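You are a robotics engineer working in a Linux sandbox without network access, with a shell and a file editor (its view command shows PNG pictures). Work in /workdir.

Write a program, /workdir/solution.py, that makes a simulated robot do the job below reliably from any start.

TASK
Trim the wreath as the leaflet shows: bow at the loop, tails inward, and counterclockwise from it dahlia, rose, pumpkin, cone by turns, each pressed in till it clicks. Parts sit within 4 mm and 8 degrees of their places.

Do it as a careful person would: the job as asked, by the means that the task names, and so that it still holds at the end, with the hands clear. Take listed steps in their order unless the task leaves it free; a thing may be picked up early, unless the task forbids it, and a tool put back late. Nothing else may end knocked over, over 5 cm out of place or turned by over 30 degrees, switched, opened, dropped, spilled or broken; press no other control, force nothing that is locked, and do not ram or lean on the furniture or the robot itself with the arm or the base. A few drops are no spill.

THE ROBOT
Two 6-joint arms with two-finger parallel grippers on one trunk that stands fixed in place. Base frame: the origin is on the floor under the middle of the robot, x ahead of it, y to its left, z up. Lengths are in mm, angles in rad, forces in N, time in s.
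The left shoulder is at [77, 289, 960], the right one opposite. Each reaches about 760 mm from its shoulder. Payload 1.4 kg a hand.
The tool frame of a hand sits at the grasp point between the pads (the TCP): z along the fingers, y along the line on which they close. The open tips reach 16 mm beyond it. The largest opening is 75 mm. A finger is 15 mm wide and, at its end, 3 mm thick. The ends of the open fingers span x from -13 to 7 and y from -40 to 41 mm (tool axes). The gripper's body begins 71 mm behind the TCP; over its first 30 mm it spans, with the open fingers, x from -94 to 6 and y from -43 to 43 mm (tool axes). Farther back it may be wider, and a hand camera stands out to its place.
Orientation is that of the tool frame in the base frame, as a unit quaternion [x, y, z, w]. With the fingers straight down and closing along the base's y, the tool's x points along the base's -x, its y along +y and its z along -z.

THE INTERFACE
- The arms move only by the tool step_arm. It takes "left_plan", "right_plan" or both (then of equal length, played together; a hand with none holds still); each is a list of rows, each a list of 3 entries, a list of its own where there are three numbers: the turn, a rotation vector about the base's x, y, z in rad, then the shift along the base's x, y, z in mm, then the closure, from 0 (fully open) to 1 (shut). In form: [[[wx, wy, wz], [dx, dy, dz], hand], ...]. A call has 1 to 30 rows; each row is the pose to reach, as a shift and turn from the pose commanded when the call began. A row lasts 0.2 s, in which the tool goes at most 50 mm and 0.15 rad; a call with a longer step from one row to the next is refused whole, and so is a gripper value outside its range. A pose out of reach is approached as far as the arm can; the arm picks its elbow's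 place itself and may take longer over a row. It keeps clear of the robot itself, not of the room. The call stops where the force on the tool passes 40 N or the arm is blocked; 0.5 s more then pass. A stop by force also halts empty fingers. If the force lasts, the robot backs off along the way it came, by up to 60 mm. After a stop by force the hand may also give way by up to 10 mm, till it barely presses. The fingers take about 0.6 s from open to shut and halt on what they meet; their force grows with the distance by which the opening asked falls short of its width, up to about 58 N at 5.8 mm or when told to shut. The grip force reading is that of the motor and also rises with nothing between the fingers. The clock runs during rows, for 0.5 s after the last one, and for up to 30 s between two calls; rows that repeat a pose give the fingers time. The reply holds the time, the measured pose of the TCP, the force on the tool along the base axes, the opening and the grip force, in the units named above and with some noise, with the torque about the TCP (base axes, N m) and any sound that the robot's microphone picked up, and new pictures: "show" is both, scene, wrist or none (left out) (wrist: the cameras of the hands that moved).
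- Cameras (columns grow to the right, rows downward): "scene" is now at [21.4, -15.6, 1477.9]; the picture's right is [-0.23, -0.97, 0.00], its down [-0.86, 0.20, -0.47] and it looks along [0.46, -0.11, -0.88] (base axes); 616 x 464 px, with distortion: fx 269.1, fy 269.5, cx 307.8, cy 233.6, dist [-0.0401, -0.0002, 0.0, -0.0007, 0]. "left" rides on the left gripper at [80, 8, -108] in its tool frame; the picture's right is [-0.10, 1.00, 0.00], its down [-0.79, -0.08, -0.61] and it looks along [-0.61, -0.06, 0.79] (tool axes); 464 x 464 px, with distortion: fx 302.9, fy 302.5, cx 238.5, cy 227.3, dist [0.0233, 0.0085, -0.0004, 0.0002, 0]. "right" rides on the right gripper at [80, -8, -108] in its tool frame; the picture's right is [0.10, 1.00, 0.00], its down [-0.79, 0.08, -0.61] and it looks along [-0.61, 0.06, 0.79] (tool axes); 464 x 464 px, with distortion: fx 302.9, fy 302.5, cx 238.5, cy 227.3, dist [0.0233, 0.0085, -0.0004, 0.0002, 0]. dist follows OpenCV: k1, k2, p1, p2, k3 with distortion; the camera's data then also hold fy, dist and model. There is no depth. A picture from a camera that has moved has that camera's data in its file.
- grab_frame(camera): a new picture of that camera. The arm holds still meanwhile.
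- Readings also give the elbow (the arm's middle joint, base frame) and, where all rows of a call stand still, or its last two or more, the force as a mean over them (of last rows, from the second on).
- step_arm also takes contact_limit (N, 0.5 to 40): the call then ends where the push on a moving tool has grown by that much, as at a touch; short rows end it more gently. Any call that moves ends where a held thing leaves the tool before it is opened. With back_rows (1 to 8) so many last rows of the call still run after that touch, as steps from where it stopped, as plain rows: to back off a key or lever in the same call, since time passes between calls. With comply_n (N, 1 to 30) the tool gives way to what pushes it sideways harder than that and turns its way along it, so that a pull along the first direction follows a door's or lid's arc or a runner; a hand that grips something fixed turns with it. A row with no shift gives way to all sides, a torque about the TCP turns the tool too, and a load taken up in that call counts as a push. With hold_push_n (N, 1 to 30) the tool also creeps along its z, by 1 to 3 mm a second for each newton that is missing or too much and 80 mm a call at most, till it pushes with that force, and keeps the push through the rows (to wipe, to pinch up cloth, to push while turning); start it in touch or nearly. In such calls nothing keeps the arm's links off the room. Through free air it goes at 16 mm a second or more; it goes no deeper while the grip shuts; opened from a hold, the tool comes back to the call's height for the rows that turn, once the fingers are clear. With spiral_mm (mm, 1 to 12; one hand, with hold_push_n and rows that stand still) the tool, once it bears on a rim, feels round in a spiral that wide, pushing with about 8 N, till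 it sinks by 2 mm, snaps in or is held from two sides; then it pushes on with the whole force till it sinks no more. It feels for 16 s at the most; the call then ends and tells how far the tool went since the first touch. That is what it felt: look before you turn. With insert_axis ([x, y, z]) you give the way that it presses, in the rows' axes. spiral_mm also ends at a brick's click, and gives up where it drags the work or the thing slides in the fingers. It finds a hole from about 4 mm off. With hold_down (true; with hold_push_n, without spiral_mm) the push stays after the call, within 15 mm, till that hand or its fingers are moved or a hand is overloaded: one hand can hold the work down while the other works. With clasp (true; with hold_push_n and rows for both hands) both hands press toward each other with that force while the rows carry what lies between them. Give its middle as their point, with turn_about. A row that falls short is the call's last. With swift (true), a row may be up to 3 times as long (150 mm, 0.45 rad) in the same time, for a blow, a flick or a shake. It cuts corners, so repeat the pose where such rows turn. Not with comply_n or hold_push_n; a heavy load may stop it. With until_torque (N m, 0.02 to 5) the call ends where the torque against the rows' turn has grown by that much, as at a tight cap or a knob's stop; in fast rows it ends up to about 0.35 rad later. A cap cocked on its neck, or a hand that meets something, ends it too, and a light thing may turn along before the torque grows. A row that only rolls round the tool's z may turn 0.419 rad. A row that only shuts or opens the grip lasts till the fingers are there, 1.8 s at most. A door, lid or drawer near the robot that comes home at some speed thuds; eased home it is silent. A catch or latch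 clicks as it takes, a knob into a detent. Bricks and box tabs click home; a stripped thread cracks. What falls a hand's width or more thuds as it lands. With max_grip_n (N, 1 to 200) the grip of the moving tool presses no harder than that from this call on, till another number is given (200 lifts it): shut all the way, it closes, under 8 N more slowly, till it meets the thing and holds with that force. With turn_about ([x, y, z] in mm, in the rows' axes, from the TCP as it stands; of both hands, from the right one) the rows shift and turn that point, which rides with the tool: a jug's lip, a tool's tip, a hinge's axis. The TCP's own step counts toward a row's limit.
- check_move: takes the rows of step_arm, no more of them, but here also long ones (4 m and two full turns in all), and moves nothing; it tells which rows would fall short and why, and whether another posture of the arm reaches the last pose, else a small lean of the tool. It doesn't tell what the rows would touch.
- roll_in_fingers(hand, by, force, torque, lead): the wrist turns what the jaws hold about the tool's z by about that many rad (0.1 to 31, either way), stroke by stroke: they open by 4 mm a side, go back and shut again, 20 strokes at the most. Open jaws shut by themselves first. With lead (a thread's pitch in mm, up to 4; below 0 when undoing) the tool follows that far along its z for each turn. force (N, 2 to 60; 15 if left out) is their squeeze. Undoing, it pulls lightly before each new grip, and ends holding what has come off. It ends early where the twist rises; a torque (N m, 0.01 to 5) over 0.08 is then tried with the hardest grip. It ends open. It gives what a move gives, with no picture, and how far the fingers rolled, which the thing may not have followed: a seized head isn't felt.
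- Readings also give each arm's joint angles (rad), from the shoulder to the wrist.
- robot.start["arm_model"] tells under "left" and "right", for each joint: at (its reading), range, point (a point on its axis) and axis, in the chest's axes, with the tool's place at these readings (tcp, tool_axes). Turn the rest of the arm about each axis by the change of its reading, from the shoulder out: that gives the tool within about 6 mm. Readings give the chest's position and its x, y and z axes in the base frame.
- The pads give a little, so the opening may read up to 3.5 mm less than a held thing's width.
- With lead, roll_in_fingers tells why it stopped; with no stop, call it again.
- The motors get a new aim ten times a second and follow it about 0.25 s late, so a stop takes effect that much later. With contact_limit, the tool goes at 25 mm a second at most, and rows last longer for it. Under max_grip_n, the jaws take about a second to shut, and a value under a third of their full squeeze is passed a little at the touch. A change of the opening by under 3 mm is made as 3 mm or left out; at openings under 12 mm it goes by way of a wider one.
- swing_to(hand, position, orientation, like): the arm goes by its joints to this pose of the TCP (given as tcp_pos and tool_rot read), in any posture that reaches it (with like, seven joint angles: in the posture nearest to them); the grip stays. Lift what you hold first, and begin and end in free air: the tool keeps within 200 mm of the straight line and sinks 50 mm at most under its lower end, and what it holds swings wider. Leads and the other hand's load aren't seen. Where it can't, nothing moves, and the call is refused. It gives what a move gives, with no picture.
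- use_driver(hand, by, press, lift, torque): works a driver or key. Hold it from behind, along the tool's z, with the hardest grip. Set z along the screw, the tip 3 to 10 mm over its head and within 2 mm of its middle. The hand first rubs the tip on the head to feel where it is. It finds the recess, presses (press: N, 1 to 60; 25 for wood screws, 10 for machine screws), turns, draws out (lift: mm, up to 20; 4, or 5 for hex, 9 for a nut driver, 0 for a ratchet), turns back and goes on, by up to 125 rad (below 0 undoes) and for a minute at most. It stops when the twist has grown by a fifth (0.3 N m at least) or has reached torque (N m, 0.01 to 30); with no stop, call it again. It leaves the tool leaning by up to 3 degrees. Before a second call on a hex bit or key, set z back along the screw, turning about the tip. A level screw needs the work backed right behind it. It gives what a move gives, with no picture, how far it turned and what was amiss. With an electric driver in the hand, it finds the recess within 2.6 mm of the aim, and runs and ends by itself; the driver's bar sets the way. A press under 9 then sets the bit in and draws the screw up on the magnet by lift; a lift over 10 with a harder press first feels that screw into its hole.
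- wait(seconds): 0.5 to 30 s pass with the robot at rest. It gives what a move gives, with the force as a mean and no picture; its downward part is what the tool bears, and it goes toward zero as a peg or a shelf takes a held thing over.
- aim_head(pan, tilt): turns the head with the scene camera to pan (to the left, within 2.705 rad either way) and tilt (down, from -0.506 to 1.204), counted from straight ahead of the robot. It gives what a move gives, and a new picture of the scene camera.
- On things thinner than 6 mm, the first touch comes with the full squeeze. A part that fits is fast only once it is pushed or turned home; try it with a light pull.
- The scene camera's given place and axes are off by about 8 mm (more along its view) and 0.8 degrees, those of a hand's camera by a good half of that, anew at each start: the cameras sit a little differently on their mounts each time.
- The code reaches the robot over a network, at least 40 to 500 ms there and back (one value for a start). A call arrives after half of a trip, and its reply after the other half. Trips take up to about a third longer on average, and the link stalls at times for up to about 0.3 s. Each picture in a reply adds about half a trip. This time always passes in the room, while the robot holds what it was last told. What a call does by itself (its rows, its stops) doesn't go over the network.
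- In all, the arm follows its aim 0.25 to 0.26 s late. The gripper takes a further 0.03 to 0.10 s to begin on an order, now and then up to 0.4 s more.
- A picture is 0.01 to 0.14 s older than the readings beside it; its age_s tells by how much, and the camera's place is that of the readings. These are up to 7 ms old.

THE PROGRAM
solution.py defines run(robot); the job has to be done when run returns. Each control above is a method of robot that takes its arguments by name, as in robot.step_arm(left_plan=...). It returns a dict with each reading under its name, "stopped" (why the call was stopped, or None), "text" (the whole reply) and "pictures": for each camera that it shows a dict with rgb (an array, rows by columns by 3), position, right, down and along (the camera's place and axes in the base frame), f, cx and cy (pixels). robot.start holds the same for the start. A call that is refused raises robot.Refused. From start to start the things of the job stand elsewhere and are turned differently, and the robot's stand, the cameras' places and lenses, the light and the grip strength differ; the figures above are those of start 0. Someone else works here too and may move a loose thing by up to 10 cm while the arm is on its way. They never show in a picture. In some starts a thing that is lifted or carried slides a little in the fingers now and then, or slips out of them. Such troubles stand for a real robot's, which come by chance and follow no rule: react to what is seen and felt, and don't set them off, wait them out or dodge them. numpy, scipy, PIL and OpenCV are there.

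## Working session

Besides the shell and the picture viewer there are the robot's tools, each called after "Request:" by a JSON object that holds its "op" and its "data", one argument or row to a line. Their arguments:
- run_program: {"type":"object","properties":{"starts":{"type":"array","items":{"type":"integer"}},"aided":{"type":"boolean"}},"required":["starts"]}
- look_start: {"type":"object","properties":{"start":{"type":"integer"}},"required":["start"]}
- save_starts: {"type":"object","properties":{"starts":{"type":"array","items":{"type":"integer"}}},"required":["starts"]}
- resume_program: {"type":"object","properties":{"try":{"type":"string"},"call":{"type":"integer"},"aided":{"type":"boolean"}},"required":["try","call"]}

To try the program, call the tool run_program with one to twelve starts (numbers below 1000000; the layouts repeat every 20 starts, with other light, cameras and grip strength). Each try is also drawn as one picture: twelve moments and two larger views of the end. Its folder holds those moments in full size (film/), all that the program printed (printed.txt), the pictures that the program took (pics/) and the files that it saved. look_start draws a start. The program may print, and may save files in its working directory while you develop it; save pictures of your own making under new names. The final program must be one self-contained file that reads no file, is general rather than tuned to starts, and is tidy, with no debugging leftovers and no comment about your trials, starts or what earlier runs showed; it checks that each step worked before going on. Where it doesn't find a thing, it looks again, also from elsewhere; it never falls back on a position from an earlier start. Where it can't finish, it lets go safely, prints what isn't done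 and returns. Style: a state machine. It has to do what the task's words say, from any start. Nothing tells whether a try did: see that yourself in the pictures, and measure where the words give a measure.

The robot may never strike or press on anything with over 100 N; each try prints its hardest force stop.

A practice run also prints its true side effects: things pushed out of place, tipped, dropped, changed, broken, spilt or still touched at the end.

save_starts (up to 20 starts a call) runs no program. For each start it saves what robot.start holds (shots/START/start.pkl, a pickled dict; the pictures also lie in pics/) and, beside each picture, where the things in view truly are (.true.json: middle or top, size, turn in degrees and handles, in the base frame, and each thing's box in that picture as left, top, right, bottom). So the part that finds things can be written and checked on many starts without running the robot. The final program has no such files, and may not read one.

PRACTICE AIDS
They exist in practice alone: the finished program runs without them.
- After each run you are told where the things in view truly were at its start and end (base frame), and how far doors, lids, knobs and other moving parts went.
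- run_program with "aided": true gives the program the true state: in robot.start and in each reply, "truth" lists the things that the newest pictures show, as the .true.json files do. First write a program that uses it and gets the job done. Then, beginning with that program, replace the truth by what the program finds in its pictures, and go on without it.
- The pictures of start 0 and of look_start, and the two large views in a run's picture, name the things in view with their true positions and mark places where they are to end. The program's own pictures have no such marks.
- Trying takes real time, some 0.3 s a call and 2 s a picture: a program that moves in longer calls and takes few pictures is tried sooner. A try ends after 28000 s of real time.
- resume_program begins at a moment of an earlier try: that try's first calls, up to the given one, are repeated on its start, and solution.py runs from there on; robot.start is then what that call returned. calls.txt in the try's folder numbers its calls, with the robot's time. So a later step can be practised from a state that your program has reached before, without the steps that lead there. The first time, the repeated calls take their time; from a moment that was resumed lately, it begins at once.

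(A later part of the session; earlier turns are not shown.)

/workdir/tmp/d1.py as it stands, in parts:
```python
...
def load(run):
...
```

```bash
cd /workdir && cat runs/023_start13/dev.txt | cut -c1-220 | tail -60; grep -h "PRESS" runs/021_*/dev.txt | awk '{print $NF}' | sort -n | awk '{a[NR]=$1} END{print a[1],a[int(NR/4)],a[int(NR/2)],a[int(3*NR/4)],a[int(0.95*NR)],a[NR]}'; python3 dev/sum.py 021 -v | cut -c1-260
```

```text
   #44 r  2 [0. 0. 0.] -> [ 486.5 -304.3 1267.3] F [0.7 0.5 0.3] w 0.0 41.7 t 84.2 
   #45 r  13 [ 203.3  184.9 -419.5] -> [ 690.3 -118.1  846.7] F [0.  0.  0.1] w 0.0 42.0 t 87.6 
----- 18 12
   #46 r  9 [ -0.8  -0.8 -85.4] -> [ 688.4 -119.1  762.9] F [ 1.2  0.4 -0.2] w 0.0 41.2 t 90.1 
   #47 r  2 [ 1.4 -1.  -6.6] -> [ 689.5 -119.2  756.8] F [-1.7 -0.9  0.5] w 0.0 41.7 t 91.3 
   #48 r  6 [ -9.1  -2.7 -21.9] -> [ 689.1 -119.6  752.2] F [0.8 0.5 4.7] w 0.0 42.1 t 93.2 
give 11.16 lag 200.79
   #49 r  22 [0. 0. 0.] -> [ 687.3 -119.5  751.2] F [-3.8 -1.   1.7] w 0.0 41.4 t 98.3 
P [-2.9  1.3  1.5] [-3.8 -1.   1.7]
   #50 r  4 [ 6.7  2.5 29.4] -> [ 685.3 -119.8  755. ] F [ 0.6 -0.2  0.4] w 0.0 40.8 t 99.9 
----- 22 12
   #51 r  2 [ 4.5 -0.   6.3] -> [ 691.1 -119.4  765. ] F [ 0.3 -0.3 -0.4] w 0.0 41.7 t 101.0 
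   #52 r  2 [-1.1 -1.3 -8.7] -> [ 692.4 -119.7  764.2] F [0.5 0.3 0.2] w 0.0 41.9 t 102.2 
   #53 r  6 [ -9.1  -2.7 -22.2] -> [ 690.1 -121.5  754.3] F [0.7 0.  3.6] w 0.0 41.7 t 104.1 
give 11.26 lag 247.74
   #54 r  22 [0. 0. 0.] -> [ 686.4 -121.9  750.8] F [-2.8 -0.2  4.5] w 0.0 41.9 t 109.2 
P [-3.6 -1.9  1.3] [-2.8 -0.2  4.5]
   #55 r  4 [ 3.2 -0.6 22.3] -> [ 684.3 -124.3  755. ] F [1.8 0.3 0.5] w 0.0 41.7 t 110.8 
----- 26 12
   #56 r  2 [5.8 3.3 6.3] -> [ 688.9 -122.   761.8] F [ 0.5 -0.5  0.2] w 0.0 41.1 t 111.9 
   #57 r  2 [ 1.   1.7 -5.5] -> [ 691.7 -119.8  764.3] F [-1.  -0.2  0.3] w 0.0 41.9 t 113.1 
   #58 r  6 [ -9.1  -2.6 -22.1] -> [ 690.7 -120.1  753.6] F [0.6 0.2 1.8] w 0.0 41.4 t 115.0 
give 11.24 lag 292.14
   #59 r  22 [0. 0. 0.] -> [ 692.4 -121.9  754.4] F [-3.3 -0.8  2.8] w 0.0 41.4 t 118.3 ['stopped in row 13 (right hand): the arm was blocked (hand on something outside); the commanded pose is now the measured one']
P [ 2.4 -0.8  5.2] [-3.3 -0.8  2.8]
   #60 r  2 [ 0.1 -0.  10. ] -> [ 687.1 -122.7  751.6] F [ 1.1 -0.1  0.7] w 0.0 42.4 t 119.5 
----- 26 18
   #61 r  2 [2.9 2.2 9.7] -> [ 683.5 -123.2  752.2] F [ 1.7  0.3 -0.4] w 0.0 41.2 t 120.6 
   #62 r  3 [6.4 3.  4.1] -> [ 688.  -121.5  754.8] F [ 1.2 -0.5 -0.5] w 0.0 41.7 t 122.0 
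   #63 r  6 [ -9.1  -2.6 -21.8] -> [ 688.6 -121.7  752.9] F [0.7 0.8 3.9] w 0.0 40.8 t 123.9 
give 11.16 lag 290.13
   #64 r  29 [0. 0. 0.] -> [ 690.6 -123.6  758.9] F [-3.4  0.2  2.5] w 0.0 42.0 t 128.5 ['stopped in row 20 (right hand): the arm was blocked (hand on something outside); the commanded pose is now the measured one']
P [ 0.6 -2.6  9.9] [-3.4  0.2  2.5]
   #65 r  2 [ 0.1 -0.1  5.4] -> [ 683.2 -125.9  751.7] F [ 0.3 -0.9  0.1] w 0.0 41.7 t 129.7 
----- 30 12
   #66 r  3 [6.9 4.9 9.6] -> [ 685.2 -123.9  753.8] F [-0.2 -0.7  0.5] w 0.0 41.5 t 131.0 
   #67 r  3 [4.6 4.  2.5] -> [ 689.7 -120.7  754.7] F [-0.2 -0.7  0. ] w 0.0 42.1 t 132.3 
   #68 r  6 [ -9.2  -2.6 -21.9] -> [ 689.7 -120.3  753.6] F [ 0.6 -0.8  4.2] w 0.0 42.0 t 134.3 
give 11.23 lag 336.97
   #69 r  23 [0. 0. 0.] -> [ 681.3 -124.5  750. ] F [-6.4 -2.2  0.7] w 0.0 41.9 t 137.4 ['stopped in row 12 (right hand): the arm was blocked (hand on something outside); the commanded pose is now the measured one']
P [-8.4 -6.   0.6] [-6.4 -2.2  0.7]
   #70 r  3 [-0.1 -0.3 14.3] -> [ 679.8 -124.4  752.3] F [3.7 0.  0.4] w 0.0 41.2 t 139.0 
----- 30 9
   #71 r  3 [10.   4.4  9. ] -> [ 685.9 -122.7  759.5] F [ 0.1  0.1 -0.8] w 0.0 41.5 t 140.4 
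   #72 r  2 [ 4.   2.3 -3.2] -> [ 689.6 -119.8  756.5] F [-0.8  0.  -0.9] w 0.0 41.5 t 141.5 
   #73 r  6 [ -9.1  -2.7 -21.9] -> [ 690.  -120.1  753.4] F [ 0.7 -0.3  2.8] w 0.0 41.7 t 143.5 
give 11.23 lag 336.88
   #74 r  20 [0. 0. 0.] -> [ 683.5 -123.6  749.6] F [-9.  -1.9  8. ] w 0.0 41.4 t 146.0 ['stopped in row 9 (right hand): the arm was blocked (hand on something outside); the commanded pose is now the measured one']
P [-6.8 -2.7  0. ] [-9.  -1.9  8. ]
   #75 r  3 [-0.2 -0.1 14.7] -> [ 679.9 -123.7  751.7] F [ 0.5 -0.1  1. ] w 0.0 41.5 t 147.3 
1.26 2.61 3.91 5.58 8.88 9.76
021_start1 done 17 pecks 13113111111115111 | choose #1309 t 2585.80 cpu 323 mb 618 09:09:24
   #45 dahlia r(451,-465) t0/0 s972 Gr0.34/713 I(88,1) h13 c0.47 sl1.2 DONE p1 F13.00
   #81 dahlia r(278,-341) t0/0 s906 Gr0.27/771 I(71,1) h9 c0.58 sl0.2 DONE p3 F21.00
   #125 dahlia l(449,411) t0/0 s812 Gl0.22/637 I(79,1) h5 c0.37 sl0.9 DONE p1 F17.00
   #158 dahlia r(601,-285) t0/0 s443 Gr0.57/698 I(84,1) h1 c0.70 sl0.4 {#196 stopped in row 3 (right hand): the arm was blocked; the commanded pose is now the measured} SET p1 F16.25 dahlia r(575,104) t0/0 s558 TAMP DONE F20.47
   #218 rose l(655,250) t0/0 s1758 Gl0.17/992 I(74,1) h6 c0.11 sl1.6 DONE p3 F13.00
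   #262 rose l(566,252) t0/0 s1386 Gl0.12/859 I(88,1) h2 c0.07 sl0.1 DONE p1 F12.99
   #296 rose l(658,358) t74/66 s-522 <no rose is where one seemed to be  #298>
   #303 rose l(663,316) t64/66 s1575 Gl1.78/-12 <the rose is no longer there  #310>
   #315 rose l(406,252) t0/0 s1299 Gl0.12/854 I(83,1) h10 c0.11 sl0.8 DONE p1 F13.00
   #347 rose l(662,316) t64/66 s1652 Gl2.18/1081 I(52,2) I(96,2) PASS0.46 I(81,1) h14 c0.11 sl0.4 DONE p1 F21.00
   #401 pumpkin r(404,-218) t0/0 s1856 Gr0.19/1476 I(67,1) h11 c0.08 sl0.3 DONE p1 F21.00
   #440 pumpkin r(607,-393) t60/60 s1567 Gr0.63/998 I(59,1) h15 c0.61 sl0.3 DONE p1 F20.23
   #481 pumpkin r(686,-237) t60/57 s1618 Gr1.89/1092 I(54,1) h7 c0.12 sl2.2 <the pumpkin has slid in the fingers  #502> I(67,1) h7 c0.30 sl0.4 DONE p1 F21.00
   #529 pumpkin l(276,294) t59/59 s1916 Gl1.60/1111 I(77,1) h3 c0.80 sl0.8 DONE p1 F16.86
   #567 cone r(722,-364) t83/96 s2300 Gr2.68/1639 I(38,3) I(115,1) h12 c1.65 sl1.3 <the cone didn't find its hole  #589> I(55,2) h12 c1.95 sl0.7 <the cone didn't find its hole  #641> I(62,1) h12 c2.13 sl1.2 <the cone didn't find its hole  #692> I(58,2) h16 c2.
   #965 cone l(458,68) t100/95 s2314 Gl1.08/1535 I(63,1) PASS0.17 I(66,1) h12 c0.03 sl1.3 DONE p1 F17.00
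   #1018 cone r(263,-233) t95/96 s2435 Gr1.32/1389 {#1028 right hand out of reach, approached as far as the arm can: row 3 (row 3: the arm would mee} {#1029 right hand out of reach, approached as far as the arm can: row 1 (row 1: the arm would mee} {#1030 righ
   #1032 cone l(733,350) t95/96 s2272 Gl2.71/903 I(95,1) PASS0.16 I(67,1) h16 c0.03 sl0.4 DONE p5 F17.86
   #1099 cone l(258,356) t94/95 s2276 Gl1.23/1148 I(111,1) PASS1.38 I(65,1) PASS0.20 I(73,1) h4 c0.10 sl0.6 DONE p1 F16.70
   #1169 cone r(263,-233) t95/96 s2385 Gr1.50/861 I(98,1) h8 c0.63 sl0.4 DONE p1 F18.55
   #1206 bow r(384,-362) t2/None s3723 Gr2.22/3538 I(56,1) PASS2.99 I(93,0) PASS1.58 I(68,0) h0 c0.78 sl0.6 SET p1 F18.55 bow r(576,31) t11/None s2362 <no bow is where one seemed to be  #1276>
   #1285 bow l(580,26) t0/None s3593 TAMP DONE F17.38
   #1309
021_start10 done 16 pecks 1112112112111621 | choose #885 t 1984.30 cpu 288 mb 593 08:49:38
   #42 dahlia r(580,-498) t0/0 s981 Gr1.30/683 I(90,1) h13 c0.69 sl0.3 DONE p1 F17.00
   #76 dahlia r(387,-443) t0/0 s896 Gr0.23/768 I(72,1) h9 c0.16 sl0.7 DONE p1 F17.00
   #112 dahlia r(331,-344) t0/0 s823 Gr0.44/669 I(73,1) h5 c0.51 sl0.4 DONE p1 F13.00
   #146 dahlia l(557,354) t64/60 s819 Gl1.54/360 I(85,1) h1 c0.44 sl0.1 DONE p2 F16.60
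   #190 rose l(708,309) t0/0 s1875 Gl0.34/955 I(96,1) h6 c0.18 sl0.8 DONE p1 F17.00
   #226 rose l(332,290) t0/0 s1539 Gl0.23/997 I(86,1) h2 c0.08 sl0.2 DONE p1 F14.95
   #264 rose l(535,219) t0/0 s1138 Gl0.12/731 I(87,1) h10 c0.04 sl0.7 DONE p2 F16.08
   #305 rose l(318,377) t0/0 s1555 Gl0.62/909 I(92,1) h14 c0.67 sl0.1 {#340 heard: snap', 'stopped in row 3 (left hand): the arm was blocked; the commanded pose is no} DONE p1 F17.61
   #344 pumpkin r(458,-252) t0/0 s1813 Gr0.20/1521 I(76,1) h11 c0.16 sl1.4 DONE p1 F17.00
   #384 pumpkin r(658,-435) t68/60 s1499 Gr1.95/1957 I(53,2) h7 c1.47 sl1.9 DONE p2 F17.00
   #429 pumpkin r(468,-448) t59/57 s1713 Gr0.93/1152 I(85,1) h15 c0.21 sl0.9 DONE p1 F13.00
   #464 pumpkin l(320,212) t140/139 s2018 Gr2.01/1288 I(43,1) PASS0.21 I(67,1) h3 c0.16 sl0.4 DONE p1 F21.00
   #521 cone r(377,-253) t0/0 s2033 Gr0.05/1728 I(89,1) h12 c0.02 sl0.6 DONE p1 F13.00
   #558 cone r(553,-380) t83/0 s2037 Grinf <the cone is out of reach  #564>
   #565 cone l(407,390) t85/84 s2685 Gl1.18/1248 I(97,1) PASS1.41 I(57,1) PASS0.24 I(80,1) h4 c0.14 sl0.2 DONE p6 F14.74
   #652 cone l(614,299) t0/0 s2257 Gl0.06/1701 I(74,1) h8 c0.02 sl1.0 DONE p2 F21.00
   #696 cone r(553,-380) t84/0 s2050 Grinf <the cone is out of reach  #702>
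   #703 cone r(553,-380) t84/0 s2055 Grinf <the cone is out of reach  #709>
   #710 cone r(553,-380) t84/0 s2065 Grinf <the cone is out of reach  #717>
   #718 cone r(553,-380) t84/0 s2032 Grinf <the cone is out of reach  #724>
   #725 cone r(553,-380) t84/0 s2053 Grinf <the cone is out of reach  #731>
   #732 cone r(553,-380) t83/0 s2019 Grinf <the cone is out of reach  #738>
   #739 cone r(553,-380) t84/0 s2051 Grinf <the cone is out of reach  #745>
   #746 cone r(553,-379) t84/0 s2031 Grinf <the cone is out of reach  #752>
   #753 cone r(553,-380) t84/0 s2067 Grinf <the cone is out of reach  #760>
   #761 cone r(553,-380) t84/0 s2076 Grinf <the cone is out of reach  #767>
   #768 cone r(553,-380) t84/0 s2062 Grinf <the cone is out of reach  #774>
   #775 cone r(553,-380) t84/0 s2002 Grinf <the cone is out of reach  #781>
   #782 cone r(553,-380) t84/0 s2035 Grinf <the cone is out of reach  #788>
   #789 cone r(553,-380) t83/0 s1988 Grinf <the cone is out of reach  #795>
   #796 bow r(682,-291) t3/None s3870 Gr2.94/1343 I(41,0) PASS2.56 I(42,0) PASS1.18 I(74,0) h0 c0.67 sl0.6 SET p1 F21.00 bow r(612,-26) t0/None s3759 TAMP DONE F14.93
   #885
021_start13 done 16 pecks 211112111241211111 | choose #1069 t 2116.00 cpu 293 mb 588 08:56:13
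   #43 <the right hand didn't get through  #44>
   #47 dahlia r(538,-387) t0/0 s588 Gr0.39/798 I(80,1) h13 c0.41 sl0.7 DONE p2 F17.00
   #87 dahlia r(379,-349) t0/0 s588 Gr0.29/708 I(60,2) h9 c0.28 sl0.7 DONE p1 F17.00
   #122 dahlia l(540,281) t0/0 s481 Gl0.29/456 I(82,1) h5 c0.20 sl0.3 DONE p1 F21.00
   #157 dahlia r(700,-314) t0/0 s920 Gr1.34/884 I(80,1) h1 c1.14 sl0.1 SET p1 F21.00 dahlia r(635,38) t0/0 s614 TAMP DONE F15.80
   #206 rose l(672,187) t0/0 s1706 Gl0.18/924 I(80,1) h6 c0.11 sl0.6 DONE p1 F17.00
   #241 rose l(341,279) t0/0 s1456 Gl0.26/1047 I(82,1) h2 c0.09 sl0.5 DONE p2 F13.14
   #283 rose l(460,201) t0/0 s981 Gl0.12/681 I(84,1) h10 c0.08 sl0.5 DONE p1 F18.53
   #318 rose l(840,113) t70/0 s859 <no rose is where one seemed to be  #320>
   #331 rose l(886,138) t48/0 s499 <no rose is where one seemed to be  #333>
   #344 rose l(754,262) t0/0 s1685 Gl0.97/683 I(83,1) h14 c0.63 sl0.6 {#379 stopped in row 3 (left hand): the arm was blocked; the commanded pose is now the measured } SET p1 F14.02 rose l(554,-145) t0/0 s1292 TAMP SILENT F29.00 rose r(554,-146) t0/0 s1353 TAM
   #443 pumpkin r(679,-483) t67/57 s1564 Gr2.01/1051 I(56,2) h11 c0.67 sl0.3 DONE p1 F21.00
   #486 pumpkin r(577,-214) t59/59 s1189 Gr1.63/1189 I(51,2) PASS1.24 <the hands met  #504> I(53,2) PASS1.37 <the hands met  #523> I(56,1) PASS1.05 I(50,1) h3 c0.17 sl0.4 DONE p2 F21.00
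   #580 pumpkin r(442,-436) t58/57 s2126 Gr0.68/1216 I(90,1) h15 c0.46 sl0.8 DONE p4 F20.28
   #634 pumpkin l(455,353) t61/60 s1752 Gl1.65/1242 I(43,2) PASS1.32 I(63,1) h7 c0.26 sl0.3 DONE p1 F17.00
   #687 cone r(379,-268) t0/0 s1856 Gr0.05/1805 I(59,1) h12 c0.02 sl5.8 <the cone has slid in the fingers  #709> I(59,1) h12 c0.01 sl0.9 DONE p2 F17.00
   #744 cone l(390,343) t90/89 s2282 Gl1.54/1260 I(77,1) PASS0.40 I(82,1) h16 c0.13 sl0.2 DONE p1 F24.75
   #800 cone r(369,-479) t98/0 s2415 Gr1.11/1268 I(104,1) PASS0.23 I(78,1) h4 c0.02 sl0.5 DONE p1 F21.00
   #852 cone l(616,331) t105/105 s2209 Gl1.45/1346 I(94,2) PASS0.21 I(53,2) h8 c0.04 sl0.8 DONE p1 F17.00
   #903 bow r(546,-486) t25/None s1875 Gr3.52/744 I(65,1) PASS2.21 <the hands met  #921> I(69,1) PASS2.49 I(63,0) h0 c0.88 sl0.5 SET p1 F17.00 bow l(636,-27) t25/None s4345 Gr3.02/4614 I(58,0) h0 c1.11 sl3.1 SET p1 F17.00 bow r(642,-36) t0/None s3239 TAMP {#10
   #1069
021_start14 done 16 pecks 1113111281811113 | choose #1221 t 2483.40 cpu 531 mb 615 09:06:20
   #43 dahlia r(254,-306) t0/0 s1005 Gr0.36/748 I(64,2) h13 c0.19 sl0.3 DONE p1 F17.00
   #80 dahlia r(547,-285) t0/0 s828 Gr0.23/729 I(71,2) h9 c0.17 sl0.4 DONE p1 F17.00
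   #116 dahlia r(623,-142) t0/0 s976 Gr0.38/405 I(86,1) h1 c0.58 sl0.2 DONE p1 F16.49
   #152 dahlia l(633,406) t0/0 s886 Gl0.33/523 I(87,1) h5 c0.82 sl0.5 SET p3 F16.49 dahlia l(366,203) t0/0 s595 TAMP DONE F21.00
   #211 rose l(613,336) t0/0 s1855 Gl0.13/1112 I(82,1) h6 c0.07 sl0.5 DONE p1 F17.00
   #250 rose l(572,472) t0/0 s1747 Gl0.11/1078 I(79,1) h2 c0.06 sl0.4 DONE p1 F13.00
   #282 rose l(439,314) t0/0 s1224 Gl0.12/912 I(75,1) h10 c0.39 sl0.3 DONE p1 F13.00
   #315 rose l(347,439) t0/0 s1468 Gl0.15/1162 I(80,1) h14 c0.07 sl0.4 DONE p2 F17.00
   #352 pumpkin r(439,-156) t0/0 s1704 Gr0.20/1597 I(74,1) h11 c0.07 sl0.7 DONE p8 F21.00
   #422 pumpkin r(429,-415) t59/57 s1581 Grinf <the pumpkin is out of reach  #432>
   #433 pumpkin l(211,289) t58/57 s1186 Gl1.36/1093 {#443 left hand out of reach, approached as far as the arm can: row 3 (row 3: the arm would meet} {#444 left hand out of reach, approached as far as the arm can: row 1 (row 1: the arm would meet} {#445 left h
   #447 pumpkin r(222,-268) t132/133 s2111 Gr2.33/992 I(54,1) PASS0.27 I(74,1) h3 c0.23 sl0.3 DONE p1 F17.00
   #499 pumpkin r(429,-416) t59/57 s1579 Grinf <the pumpkin is out of reach  #509>
   #510 pumpkin l(211,289) t58/57 s1192 Gl1.62/1057 I(45,1) PASS0.22 <the right hand didn't get through  #528> I(44,1) PASS0.19 <the right hand didn't get through  #539> I(45,1) PASS0.23 <the right hand didn't get through  #550> I(42,1) LAY_DOWN#561
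   #567 pumpkin l(424,82) t58/57 s1825 Gl0.69/1080 I(68,1) h7 c0.50 sl0.1 DONE p8 F17.00
   #624 pumpkin r(429,-416) t58/57 s1586 Grinf <the pumpkin is out of reach  #634>
   #635 pumpkin r(429,-416) t58/57 s1587 Grinf <the pumpkin is out of reach  #645>
   #646 pumpkin r(429,-416) t58/57 s1602 Grinf <the pumpkin is out of reach  #656>
   #657 pumpkin r(429,-415) t59/57 s1566 Grinf <the pumpkin is out of reach  #667>
   #668 pumpkin r(429,-415) t59/57 s1594 Grinf <the pumpkin is out of reach  #678>
   #679 pumpkin r(429,-416) t59/57 s1594 Grinf <the pumpkin is out of reach  #689>
   #690 pumpkin r(429,-416) t59/57 s1581 Grinf <the pumpkin is out of reach  #700>
   #701 pumpkin r(429,-415) t60/57 s1569 Grinf <the pumpkin is out of reach  #711>
   #712 pumpkin r(429,-416) t59/57 s1570 Grinf <the pumpkin is out of reach  #722>
   #723 pumpkin r(429,-416) t58/57 s1606 Grinf <the pumpkin is out of reach  #733>
   #734 pumpkin r(429,-416) t57/57 s1598 Grinf <the pumpkin is out of reach  #744>
   #745 cone r(345,-292) t96/0 s2265 Gr1.31/671 I(89,1) PASS1.42 <the left hand didn't get through  #763> I(94,1) PASS1.42 <the left hand didn't get through  #774> I(92,1) PASS1.45 <the left hand didn't get through  #785> I(94,1) LAY_DOWN#796
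   #802 cone r(278,-155) t0/0 s1982 Gr0.06/1590 I(65,1) h12 c0.01 sl1.4 DONE p1 F13.00
   #839 cone l(519,395) t0/0 s1905 Gl0.05/1450 I(79,1) h4 c0.02 sl0.2 DONE p1 F17.00
   #875 cone l(420,84) t82/0 s2384 Gl1.09/1243 I(85,1) PASS1.34 <the right hand didn't get through  #893> I(110,1) PASS1.42 <the right hand didn't get through  #904> I(110,1) PASS1.40 <the right hand didn't get through  #915> I(104,1) LAY_DOWN#926
   #932 cone l(263,469) t89/89 s1644 Gl0.81/624 I(93,1) h8 c0.43 sl1.1 DONE p1 F17.00
   #964 cone l(429,72) t90/0 s2474 Gl1.11/1122 I(104,1) PASS1.35 I(30,2) I(43,2) PASS0.05 I(73,1) h16 c0.03 sl0.3 DONE p1 F11.85
   #1033 bow r(325,-384) t25/None s2431 Gr2.56/2839 I(46,1) PASS2.43 I(79,0) PASS1.08 I(65,0) h0 c1.12 sl0.4 <the right hand didn't get through  #1085> {#1093 right hand out of reach, approached as far as the arm can: row 1 (row 1: the arm can't tak} I(46,0) h
   #1135 bow l(403,77) t34/None s3667 Gl1.01/2674 I(59,0) h0 c0.35 sl0.5 unseen <the ring's holes aren't where they were  #1157> I(49,0) h0 c0.31 sl0.8 unseen <the ring's holes aren't where they were  #1167> I(43,0) h0 c0.23 sl0.6 unseen <the ring's holes aren
   #1221 <BOARD MOVED [6.7 7.4 0. ] #1221>
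021_start3 done 17 pecks 91111111112111212 | choose #1056 t 2219.60 cpu 329 mb 621 09:00:29
   #41 dahlia r(255,-386) t0/0 s822 Gr0.25/687 I(74,1) h13 c0.16 sl1.1 DONE p10 F13.00
   #110 dahlia l(573,297) t0/0 s751 Gl0.23/451 I(73,1) h5 c0.31 sl0.3 DONE p1 F17.00
   #146 dahlia r(349,-347) t63/58 s994 Gr0.79/421 I(82,1) h9 c0.72 sl1.2 DONE p1 F11.98
   #179 dahlia r(575,-218) t61/59 s957 Gr1.44/488 I(71,1) PASS1.56 I(29,3) I(73,2) PASS0.48 I(83,1) h1 c0.45 sl0.2 {#247 heard: snap', 'stopped in row 3 (right hand): the arm was blocked; the commanded pose is n} DONE p1 F16.54
   #251 rose l(321,405) t74/68 s1193 Gl0.89/637 I(84,1) h6 c0.18 sl0.7 DONE p1 F17.00
   #287 rose l(430,424) t0/0 s1384 Gl0.11/962 <the fingers missed the rose  #293>
   #303 rose l(360,259) t0/0 s1093 Gl0.13/672 I(78,1) h2 c0.06 sl0.2 DONE p1 F13.00
   #337 rose l(199,355) t0/159 s-233 <no rose is where one seemed to be  #339>
   #344 rose l(440,258) t0/0 s967 Gl0.12/533 I(81,1) h10 c0.06 sl0.5 DONE p1 F17.00
   #381 rose l(696,36) t95/0 s428 <no rose is where one seemed to be  #383>
   #392 rose l(368,386) t155/159 s411 Gl1.82/-179 <the rose is no longer there  #398>
   #402 rose l(368,386) t156/159 s481 Gl2.16/-657 <the rose is no longer there  #409>
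   #413 rose l(367,386) t156/159 s446 Gl2.44/-165 <the rose is no longer there  #420>
   #424 rose l(361,390) t131/159 s373 Gl1.94/75 I(52,1) PASS0.38 I(79,1) h14 c0.04 sl0.4 DONE p1 F13.00
   #472 pumpkin r(534,-448) t59/57 s1780 Gr1.91/1334 I(54,1) PASS1.53 I(47,1) PASS0.31 I(88,1) h11 c0.12 sl0.8 DONE p1 F21.00
   #539 pumpkin l(213,265) t136/136 s2101 Gl2.52/1024 {#549 left hand out of reach, approached as far as the arm can: row 5 (row 5: the arm would meet} {#550 left hand out of reach, approached as far as the arm can: row 1 (row 1: the arm would meet} {#551 left
   #553 pumpkin r(342,-150) t111/112 s1688 Gr2.22/1160 I(58,1) PASS0.41 I(62,1) h3 c0.28 sl0.3 DONE p1 F21.00
   #610 pumpkin r(609,-273) t66/66 s2002 Gr1.26/1474 I(96,1) PASS0.92 <the fingers missed the pumpkin  #627> I(102,1) PASS1.55 I(31,1) PASS0.24 I(84,1) h15 c0.23 sl0.2 DONE p2 F17.43
   #705 pumpkin l(213,265) t136/136 s2130 Gl2.60/1258 I(41,1) PASS0.55 I(95,1) h7 c0.36 sl0.7 DONE p1 F16.02
   #759 cone r(279,-212) t0/0 s2003 Gr0.06/1643 I(79,1) h12 c0.04 sl0.3 DONE p1 F13.00
   #799 cone r(438,-292) t0/0 s2062 Gr0.05/1672 I(82,1) h16 c0.02 sl0.4 DONE p1 F17.00
   #837 cone l(563,409) t83/82 s942 Gl0.94/100 I(80,1) h4 c0.33 sl0.5 DONE p2 F21.00
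   #878 cone l(216,318) t93/96 s1624 Gl1.42/728 I(74,1) h8 c0.35 sl1.1 <the cone didn't find its hole  #897> I(77,1) h8 c0.61 sl0.6 DONE p1 F21.00
   #972 bow r(373,-412) t25/None s2850 Gr2.28/2579 I(83,1) PASS1.70 I(75,1) h0 c1.24 sl1.1 SET p2 F21.00 bow l(532,24) t6/None s2726 <no bow is where one seemed to be  #1024>
   #1033 bow l(535,20) t0/None s3259 TAMP DONE F20.92
   #1056
021_start8 done 17 pecks 11141113212111211 | choose #1294 t 2560.20 cpu 317 mb 597 09:07:33
   #44 dahlia r(269,-289) t0/0 s780 Gr0.33/704 I(58,2) h13 c0.39 sl0.5 DONE p1 F13.00
   #79 dahlia r(271,-387) t0/0 s809 Gr0.46/743 I(72,1) h9 c0.20 sl0.7 DONE p1 F17.00
   #117 dahlia r(486,-443) t59/58 s906 Gr1.92/295 I(85,1) h1 c0.93 sl0.5 SET p1 F17.00 dahlia r(590,15) t0/0 s639 TAMP DONE F17.37
   #167 dahlia l(570,291) t69/60 s1019 Gl1.65/388 I(77,1) PASS1.42 I(28,2) PASS0.40 I(75,1) h5 c0.34 sl0.9 DONE p4 F17.00
   #251 rose l(481,161) t0/0 s1294 Gl0.13/882 I(70,1) h2 c0.08 sl0.9 DONE p1 F21.04
   #288 rose l(644,185) t0/0 s1808 Gl0.16/1203 I(69,1) h6 c0.09 sl0.7 DONE p1 F17.00
   #322 rose l(433,318) t0/0 s1684 Gl0.11/1134 I(74,1) h10 c0.05 sl0.8 DONE p1 F14.94
   #358 rose l(401,161) t0/0 s1224 Gl0.54/845 I(68,1) h14 c0.48 sl0.3 {#401 stopped in row 3 (left hand): the arm was blocked; the commanded pose is now the measured } SET p3 F15.45 rose l(514,-173) t0/0 s1440 TAMP DONE F17.00
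   #422 pumpkin l(321,160) t0/0 s1714 Gl0.20/1607 I(50,1) h3 c0.14 sl0.7 DONE p2 F20.50
   #469 pumpkin r(402,-310) t0/0 s1939 Gr0.20/1543 I(64,1) h11 c0.10 sl2.1 <the pumpkin has slid in the fingers  #490> I(67,1) h11 c0.14 sl1.9 DONE p1 F21.00
   #521 pumpkin r(482,-309) t0/0 s1905 Gr0.20/1551 I(70,1) h15 c0.14 sl0.8 DONE p2 F21.00
   #567 pumpkin r(601,-252) t133/133 s1962 Gr1.25/1350 I(56,1) PASS0.26 I(64,1) h7 c0.15 sl1.3 DONE p1 F21.00
   #621 cone r(638,-448) t83/95 s1810 Gr1.42/1809 I(58,2) h16 c2.20 sl1.0 <the cone didn't find its hole  #639> I(57,2) h16 c2.23 sl0.4 <the cone didn't find its hole  #697> I(46,3) I(108,1) h16 c2.30 sl1.9 <the cone didn't find its hole  #753> I(64,2) h16 c2.
   #888 cone l(697,234) t95/95 s2012 Gl1.28/1830 I(61,2) PASS1.46 I(75,1) PASS0.14 I(70,1) h4 c0.01 sl0.7 DONE p1 F13.00
   #957 cone l(306,304) t83/82 s1734 Gl1.12/814 I(67,1) h8 c0.32 sl1.1 DONE p1 F20.27
   #996 cone r(472,-96) t82/0 s2456 Gr1.40/1245 I(102,1) PASS1.31 I(59,2) PASS0.27 I(72,1) h12 c0.08 sl0.8 DONE p2 F17.00
   #1073 cone r(366,-484) t96/95 s2316 Gr1.63/68 I(101,1) PASS1.41 I(48,1) PASS0.11 I(63,1) h16 c0.03 sl0.5 DONE p1 F16.72
   #1142 bow r(458,-525) t25/None s1645 Gr4.53/2131 {#1155 stopped in row 7 (right hand): the force on the tool passed its limit at 48 N (the reading} {#1156 stopped in row 7 (right hand): the arm was blocked (hand on something outside); the comman} <the right
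   #1161 bow r(482,-536) t24/None s2697 Gr5.97/2291 <the way to the bow is blocked  #1168>
   #1176 bow r(493,-536) t24/None s2741 Gr6.70/1928 I(34,1) PASS1.23 {#1205 stopped in row 1 (left hand): the held thing left the tool; the commanded pose is now the } <the bow has slipped out of the fingers  #1195>
   #1207 {#1209 heard: thud} bow l(525,293) t32/None s2466 Gl2.58/1517 I(81,1) PASS2.58 I(47,0) PASS1.24 I(59,0) h0 c0.92 sl0.5 SET p1 F16.72 bow l(596,-62) t1/None s3901 TAMP DONE F13.97
   #1294
```

```bash
cd /workdir && grep -n "holes \[" runs/021_start14/dev.txt | tail -6; sed -n '/== insert #1157/,/== recover/p' runs/021_start14/dev.txt | head; cat tmp/show.py; python3 - <<'E'
import pickle
s=pickle.load(open('/workdir/shots/0/start.pkl','rb'))
m=s['arm_model']['left']
print(m.keys() if hasattr(m,'keys') else m)
for j in m['joints']: print(j['at'],j['range'])
E
```

```text
1699:  holes [0] True moved [3.7 7.9 0. ] slid 0.24
1760:  holes [] False moved [0. 0. 0.] slid 0.48
1778:  holes [] False moved [0. 0. 0.] slid 0.84
1796:  holes [] False moved [0. 0. 0.] slid 0.63
1814:  holes [] False moved [0. 0. 0.] slid 0.26
1832:  holes [0] True moved [ -6.6 -12.    0. ] slid 0.23
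== insert #1157 t 2357.20 cpu 510 mb 615 09:02:37
   #1158 r  14 [ 115.  -325.8  312.5] -> [ 484.9 -296.7 1265.5] F [-0.4 -0.1 -0.3] w 75.0 0.1 t 2363.4 
SEAT 0 cost 0.35 z [ 0.2 -6.2 -7.8]
   #1159 l  9 [120.6  66.9  -8.8] -> [541.3 143.3 897.4] F [-0.5  0.  -1.2] w 21.6 60.1 t 2365.9 
   #1160 grab_frame {'camera': 'left'}
  holes [] False moved [0. 0. 0.] slid 0.48
SETBACK the ring's holes aren't where they were 
== recover #1160 t 2365.90 cpu 510 mb 615 09:02:49
import sys;sys.path.insert(0,'/workdir/dev')
from S import *
o=offset_of(sys.argv[1]);cs=[int(c)-o for c in sys.argv[4:]];L=read_log(sys.argv[1],cs);cols=int(sys.argv[2]);sc=float(sys.argv[3]);ims=[];lab=[]
for c in cs:
    for cam,p in L[c][2]['pictures'].items():
        if L[c][0]=='grab_frame' and cam!=L[c][1]['camera']: continue
        im=up(View(cam,p));ims.append((255*np.clip(im/215,0,1)**.8).astype(np.uint8));lab.append('%d %s'%(c+o,cam[0]))
cv2.imwrite('/workdir/tmp/m.png',mont(ims,cols,sc,lab))
dict_keys(['at', 'range', 'point', 'axis', 'slides', 'tcp', 'tool_axes'])Traceback (most recent call last):
  File "<stdin>", line 5, in <module>
KeyError: 'joints'
```

```bash
cd /workdir && sed -n 1685,1850p runs/021_start14/dev.txt | grep -v "^   #" | cut -c1-200; python3 - <<'E'
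import pickle
s=pickle.load(open('/workdir/shots/0/start.pkl','rb'))
print(s['arm_model']['left']['range'],s['arm_model']['left']['at'])
E
grep -n "grab_frame" runs/021_start14/dev.txt | tail -32 | tr '\n' ' ' | sed 's/grab_frame//g; s/camera//g'
```

```text
== inspect #1111 t 2255.20 cpu 484 mb 615 09:00:11
INSPECT right w 21.10 middle [-0.5  0.4 11.2] axis [-6.6  0.1 -7.5] tip moved [-0.   0.5  0.6] score 1230.41 head 0.58 stem 71.95 doubt 0.40 0.79
  seat cost 1.47
== insert #1115 t 2264.90 cpu 487 mb 615 09:00:29
SEAT 0 cost 1.47 z [ 0.2  6.6 -7.5]
  holes [0] True moved [3.7 7.9 0. ] slid 0.24
SETBACK the right hand didn't get through 
== recover #1120 t 2276.40 cpu 488 mb 615 09:00:45
== inspect #1125 t 2283.10 cpu 490 mb 615 09:00:56
INSPECT right w 21.10 middle [-0.1  0.3 10.6] axis [-6.5  0.1 -7.6] tip moved [ 0.3 -0.1 -0.4] score 1248.54 head 0.60 stem 67.56 doubt 0.39 0.80
  seat cost inf
== lay_down #1129 t 2292.50 cpu 492 mb 615 09:01:11
== choose #1135 t 2305.80 cpu 493 mb 615 09:01:27
spots [([404.0, 84.0], 0.88)]
== examine #1137 t 2309.40 cpu 496 mb 615 09:01:34
EXAMINE bow left [402.8  76.6 767.6] tilt 34.20 score 3666.81 head 0.71 stem 17.89 true None
== pick #1145 t 2334.30 cpu 506 mb 615 09:02:05
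GRASP left cost 1.01 [403.5  77.1 776.5] z [-0.8 -0.6 -9.9] open 41.00 axis in hand [-6.2 -1.5 -7.7]
  last look 2673.77
== inspect #1153 t 2348.20 cpu 507 mb 615 09:02:19
INSPECT left w 21.80 middle [3.1 0.8 7.9] axis [-6.2 -0.5 -7.8] tip moved [ 1.8 -2.2  0.3] score 1304.21 head 0.61 stem 59.37 doubt 0.42 0.74
  seat cost 0.35
== insert #1157 t 2357.20 cpu 510 mb 615 09:02:37
SEAT 0 cost 0.35 z [ 0.2 -6.2 -7.8]
  holes [] False moved [0. 0. 0.] slid 0.48
SETBACK the ring's holes aren't where they were 
== recover #1160 t 2365.90 cpu 510 mb 615 09:02:49
== inspect #1163 t 2371.00 cpu 513 mb 615 09:03:02
INSPECT left w 21.40 middle [3.6 1.2 7.7] axis [-6.2 -0.4 -7.8] tip moved [ 0.6 -0.  -0.3] score 1192.82 head 0.67 stem 48.84 doubt 0.45 0.75
  seat cost 0.31
== insert #1167 t 2380.90 cpu 516 mb 615 09:03:21
SEAT 0 cost 0.31 z [ 0.1 -6.2 -7.8]
  holes [] False moved [0. 0. 0.] slid 0.84
SETBACK the ring's holes aren't where they were 
== recover #1170 t 2388.90 cpu 517 mb 615 09:03:33
== inspect #1173 t 2394.00 cpu 519 mb 615 09:03:44
INSPECT left w 21.30 middle [3.7 1.1 7.9] axis [-6.3 -0.2 -7.8] tip moved [ 0.3 -0.6  0.1] score 1161.62 head 0.68 stem 42.77 doubt 0.48 0.76
  seat cost 0.23
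== insert #1177 t 2402.90 cpu 521 mb 615 09:04:01
SEAT 0 cost 0.23 z [ 0.3 -6.3 -7.8]
  holes [] False moved [0. 0. 0.] slid 0.63
SETBACK the ring's holes aren't where they were 
== recover #1180 t 2410.30 cpu 521 mb 615 09:04:12
== inspect #1183 t 2415.40 cpu 523 mb 615 09:04:23
INSPECT left w 21.20 middle [3.9 0.9 8. ] axis [-6.3 -0.2 -7.8] tip moved [ 0.2 -0.4  0.1] score 1242.53 head 0.68 stem 51.53 doubt 0.48 0.76
  seat cost 0.22
== insert #1187 t 2424.20 cpu 525 mb 615 09:04:39
SEAT 0 cost 0.22 z [ 0.3 -6.3 -7.8]
  holes [] False moved [0. 0. 0.] slid 0.26
SETBACK the ring's holes aren't where they were 
== recover #1190 t 2431.80 cpu 526 mb 615 09:04:50
== inspect #1193 t 2436.80 cpu 528 mb 615 09:05:00
INSPECT left w 21.20 middle [4.  0.8 8. ] axis [-6.3 -0.1 -7.8] tip moved [ 0.2 -0.3 -0. ] score 1177.78 head 0.68 stem 43.25 doubt 0.41 0.74
  seat cost 0.20
== insert #1197 t 2445.70 cpu 530 mb 615 09:05:17
SEAT 0 cost 0.20 z [ 0.3 -6.3 -7.8]
  holes [0] True moved [ -6.6 -12.    0. ] slid 0.23
PECK [-0.7  0.   3.7] [-0.4  1.3 -1.5] surface 0.00 [-0.8  0.   2.4]
PECK [ 0.5 -0.2  2.4] [ 1.6 -0.  -1.6] surface -1.51 [0.1 0.5 3.8]
  partly [-0.8 -0.1 -7.5] [ 0.8 -0.2  0.4]
PECK [-0.3 -0.8 -0.7] [ -0.3   1.3 -13.9] surface -1.57 [ 0.3 -0.8  1.6]
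[[-2.58309, 3.01942], [-1.53589, 2.05949], [0.0, 0.0], [0.03491, 3.05433], [-1.53589, 1.53589], [0.03491, 3.10669], [-2.05949, 2.05949]] [0.59446, 0.36512, 0.0, 1.47428, 1.30481, 1.56416, 0.59027]
1689:   #1113  {'': 'right'} 1691:   #1115  {'': 'left'} 1698:   #1118  {'': 'right'} 1708:   #1125  {'': 'scene'} 1711:   #1127  {'': 'right'} 1713:   #1129  {'': 'left'} 1725:   #1137  {'': 'scene'} 1729:   #1139  {'': 'left'} 1731:   #1141  {'': 'left'} 1733:   #1143  {'': 'left'} 1735:   #1145  {'': 'left'} 1741:   #1148  {'': 'left'} 1750:   #1155  {'': 'left'} 1752:   #1157  {'': 'right'} 1759:   #1160  {'': 'left'} 1765:   #1163  {'': 'scene'} 1768:   #1165  {'': 'left'} 1770:   #1167  {'': 'right'} 1777:   #1170  {'': 'left'} 1783:   #1173  {'': 'scene'} 1786:   #1175  {'': 'left'} 1788:   #1177  {'': 'right'} 1795:   #1180  {'': 'left'} 1801:   #1183  {'': 'scene'} 1804:   #1185  {'': 'left'} 1806:   #1187  {'': 'right'} 1813:   #1190  {'': 'left'} 1819:   #1193  {'': 'scene'} 1822:   #1195  {'': 'left'} 1824:   #1197  {'': 'right'} 1831:   #1200  {'': 'left'} 1864:   #1223  {'': 'scene'} 
```

```bash
cd /workdir && grep -n "holes \[" runs/021_start14/dev.txt | cut -c1-120 | tail -14; grep -n -B1 "holes \[" runs/021_start14/dev.txt | grep grab | tail -8; python3 tmp/show.py 021_start14 3 1.2 1088 1102 1118 1160 1200 1163
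```

```text
718:  holes [4 3] True moved [-0.7 -0.5  0. ] slid 0.27
879:  holes [ 7  8 12] True moved [ 1.6 -0.1  0. ] slid 0.13
1265:  holes [12 28 30 29 16  0 31] True moved [-2.1  2.   0. ] slid 1.40
1318:  holes [ 4 21 16 23 24  0] True moved [-1.5 -0.4  0. ] slid 0.21
1458:  holes [8] True moved [ 0.9 -0.1  0. ] slid 1.08
1557:  holes [ 0 16 15 30 32] True moved [-0.8  0.7  0. ] slid 0.27
1654:  holes [0] True moved [ 1.1 -0.3  0. ] slid 0.43
1677:  holes [0] True moved [2.2 5.3 0. ] slid 0.24
1699:  holes [0] True moved [3.7 7.9 0. ] slid 0.24
1760:  holes [] False moved [0. 0. 0.] slid 0.48
1778:  holes [] False moved [0. 0. 0.] slid 0.84
1796:  holes [] False moved [0. 0. 0.] slid 0.63
1814:  holes [] False moved [0. 0. 0.] slid 0.26
1832:  holes [0] True moved [ -6.6 -12.    0. ] slid 0.23
1653-   #1089 grab_frame {'camera': 'right'}
1676-   #1104 grab_frame {'camera': 'right'}
1698-   #1118 grab_frame {'camera': 'right'}
1759-   #1160 grab_frame {'camera': 'left'}
1777-   #1170 grab_frame {'camera': 'left'}
1795-   #1180 grab_frame {'camera': 'left'}
1813-   #1190 grab_frame {'camera': 'left'}
1831-   #1200 grab_frame {'camera': 'left'}
```

```bash
cd /workdir && sed -n 1648,1700p runs/021_start14/dev.txt | cut -c1-230; python3 tmp/show.py 021_start14 3 1.2 1089 1104 1118 1160 1200 1163
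```

```text
== insert #1085 t 2207.30 cpu 476 mb 615 08:58:29
   #1086 l  17 [ 94.1 175.5 336.6] -> [ 484.4  296.2 1262. ] F [-0.2  0.4  0.8] w 75.0 0.1 t 2213.7 
SEAT 0 cost 1.12 z [-0.   6.5 -7.6]
   #1087 r  7 [135.1 -51.6 -35.3] -> [538.7  23.1 876.9] F [-3.  -0.7 -1.1] w 21.1 60.0 t 2215.7 
   #1088 r  2 [ 4.   4.4 10.3] -> [548.   29.5 896.2] F [-0.5 -0.8  0.6] w 21.1 60.2 t 2216.7 
   #1089 grab_frame {'camera': 'right'}
  holes [0] True moved [ 1.1 -0.3  0. ] slid 0.43
   #1090 r  2 [-8.3 37.4 -9.4] -> [541.2  68.  888. ] F [-1.5 -1.2 -0.2] w 21.1 60.0 t 2218.1 
   #1091 r  2 [-1.9 -0.7 -1.2] -> [530.7  62.7 869.5] F [-2.2 -1.6 -0.3] w 21.1 60.6 t 2219.1 
SETBACK the right hand didn't get through 
== recover #1091 t 2219.10 cpu 476 mb 615 08:58:51
   #1092 wait {'seconds': 0.5}
   #1093 r  2 [-5.7 -3.6 34.2] -> [520.9  56.7 850. ] F [-7.7 -4.1 -1.4] w 21.1 59.9 t 2221.0 ["right hand out of reach, approached as far as the arm can: row 1 (row 1: the arm can't take that pose from this posture; short by 18.0
   #1094 r  15 [ -36.5 -356.1  415.6] -> [ 496.7 -289.4 1303.5] F [0.  0.6 0.6] w 21.1 60.1 t 2224.6 
   #1095 r  2 [-11.8 -11.4 -37.9] -> [ 489.1 -299.1 1267.3] F [ 0.1  1.2 -0.7] w 21.1 60.2 t 2225.6 
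   #1096 grab_frame {'camera': 'scene'}
== inspect #1096 t 2225.60 cpu 479 mb 615 08:59:08
   #1097 r  14 [ -78.3  374.8 -350.8] -> [407.1  72.3 909. ] F [-0.6 -0.8  0.4] w 21.1 59.8 t 2231.5 
   #1098 r  2 [3.1 4.7 7.5] -> [411.   77.  917.3] F [ 0.6 -0.2 -1.1] w 21.1 60.2 t 2232.5 
   #1099 grab_frame {'camera': 'right'}
   #1100 l  12 [ -86.2 -184.2 -331. ] -> [398.4 115.3 933.4] F [-0.3  0.2  0.4] w 75.0 0.0 t 2236.5 
   #1101 grab_frame {'camera': 'left'}
INSPECT right w 21.10 middle [-0.6  0.3 10.7] axis [-6.6  0.2 -7.5] tip moved [ 0.2  0.  -0.1] score 1333.24 head 0.61 stem 45.92 doubt 0.34 0.79
  seat cost 1.01
== insert #1101 t 2236.50 cpu 481 mb 615 08:59:33
   #1102 l  15 [ 86.1 184.1 332.2] -> [ 486.6  293.9 1265.4] F [ 0.9 -1.1  1.4] w 75.0 0.1 t 2242.4 
SEAT 0 cost 1.01 z [ 0.   6.6 -7.5]
   #1103 r  7 [131.3 -48.9 -30. ] -> [540.1  27.  880.9] F [-2.8 -0.8 -0.5] w 21.1 60.1 t 2244.6 
   #1104 grab_frame {'camera': 'right'}
  holes [0] True moved [2.2 5.3 0. ] slid 0.24
   #1105 r  10 [ 1.2 42.9  5.7] -> [484.1 121.9 959.9] F [-1.  -1.6 -0.4] w 21.1 59.8 t 2247.1 ["right hand out of reach, approached as far as the arm can: row 7 (row 7: the arm can't take that pose from this posture; short by 30.
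   #1106 r  4 [ 55.9 -50.4 -73.3] -> [529.   65.9 866.3] F [-5.4 -2.6 -1.6] w 21.1 60.1 t 2248.5 
SETBACK the right hand didn't get through 
== recover #1106 t 2248.50 cpu 482 mb 615 08:59:55
   #1107 wait {'seconds': 0.5}
   #1108 r  2 [-3.8 -2.4 19.7] -> [523.1  62.4 880.8] F [-1.4 -1.1 -1.6] w 21.1 59.6 t 2250.6 
   #1109 r  15 [ -37.6 -363.2  384.8] -> [ 498.9 -292.3 1302.3] F [ 0.4 -0.2  1. ] w 21.1 60.0 t 2254.2 
   #1110 r  2 [-14.1  -8.5 -36.7] -> [ 485.5 -301.1 1258.4] F [ 0.3 -0.4  0.2] w 21.1 59.7 t 2255.2 
   #1111 grab_frame {'camera': 'scene'}
== inspect #1111 t 2255.20 cpu 484 mb 615 09:00:11
   #1112 r  14 [ -72.4  380.1 -341.8] -> [410.6  77.4 919.4] F [0.7 1.3 0.1] w 21.1 60.3 t 2260.9 
   #1113 grab_frame {'camera': 'right'}
   #1114 l  13 [-104.8 -183.3 -342.8] -> [379.2 115.2 921.8] F [-0.1  1.1 -0.2] w 75.0 0.1 t 2264.9 
   #1115 grab_frame {'camera': 'left'}
INSPECT right w 21.10 middle [-0.5  0.4 11.2] axis [-6.6  0.1 -7.5] tip moved [-0.   0.5  0.6] score 1230.41 head 0.58 stem 71.95 doubt 0.40 0.79
  seat cost 1.47
== insert #1115 t 2264.90 cpu 487 mb 615 09:00:29
   #1116 l  14 [105.3 184.2 343.8] -> [ 485.4  298.  1266.4] F [0.4 0.4 0.5] w 75.0 0.0 t 2270.7 
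SEAT 0 cost 1.47 z [ 0.2  6.6 -7.5]
   #1117 r  7 [133.6 -44.  -31. ] -> [543.5  34.1 886.6] F [-2.7 -1.2 -0.5] w 21.1 60.1 t 2272.7 
   #1118 grab_frame {'camera': 'right'}
  holes [0] True moved [3.7 7.9 0. ] slid 0.24
   #1119 r  9 [-2.4 41.2 -0.4] -> [491.7 116.5 933.8] F [ 0.8  0.4 -0.9] w 21.1 59.7 t 2275.2 ["right hand out of reach, approached as far as the arm can: row 7 (row 7: the arm can't take that pose from this posture; short by 44.0
```

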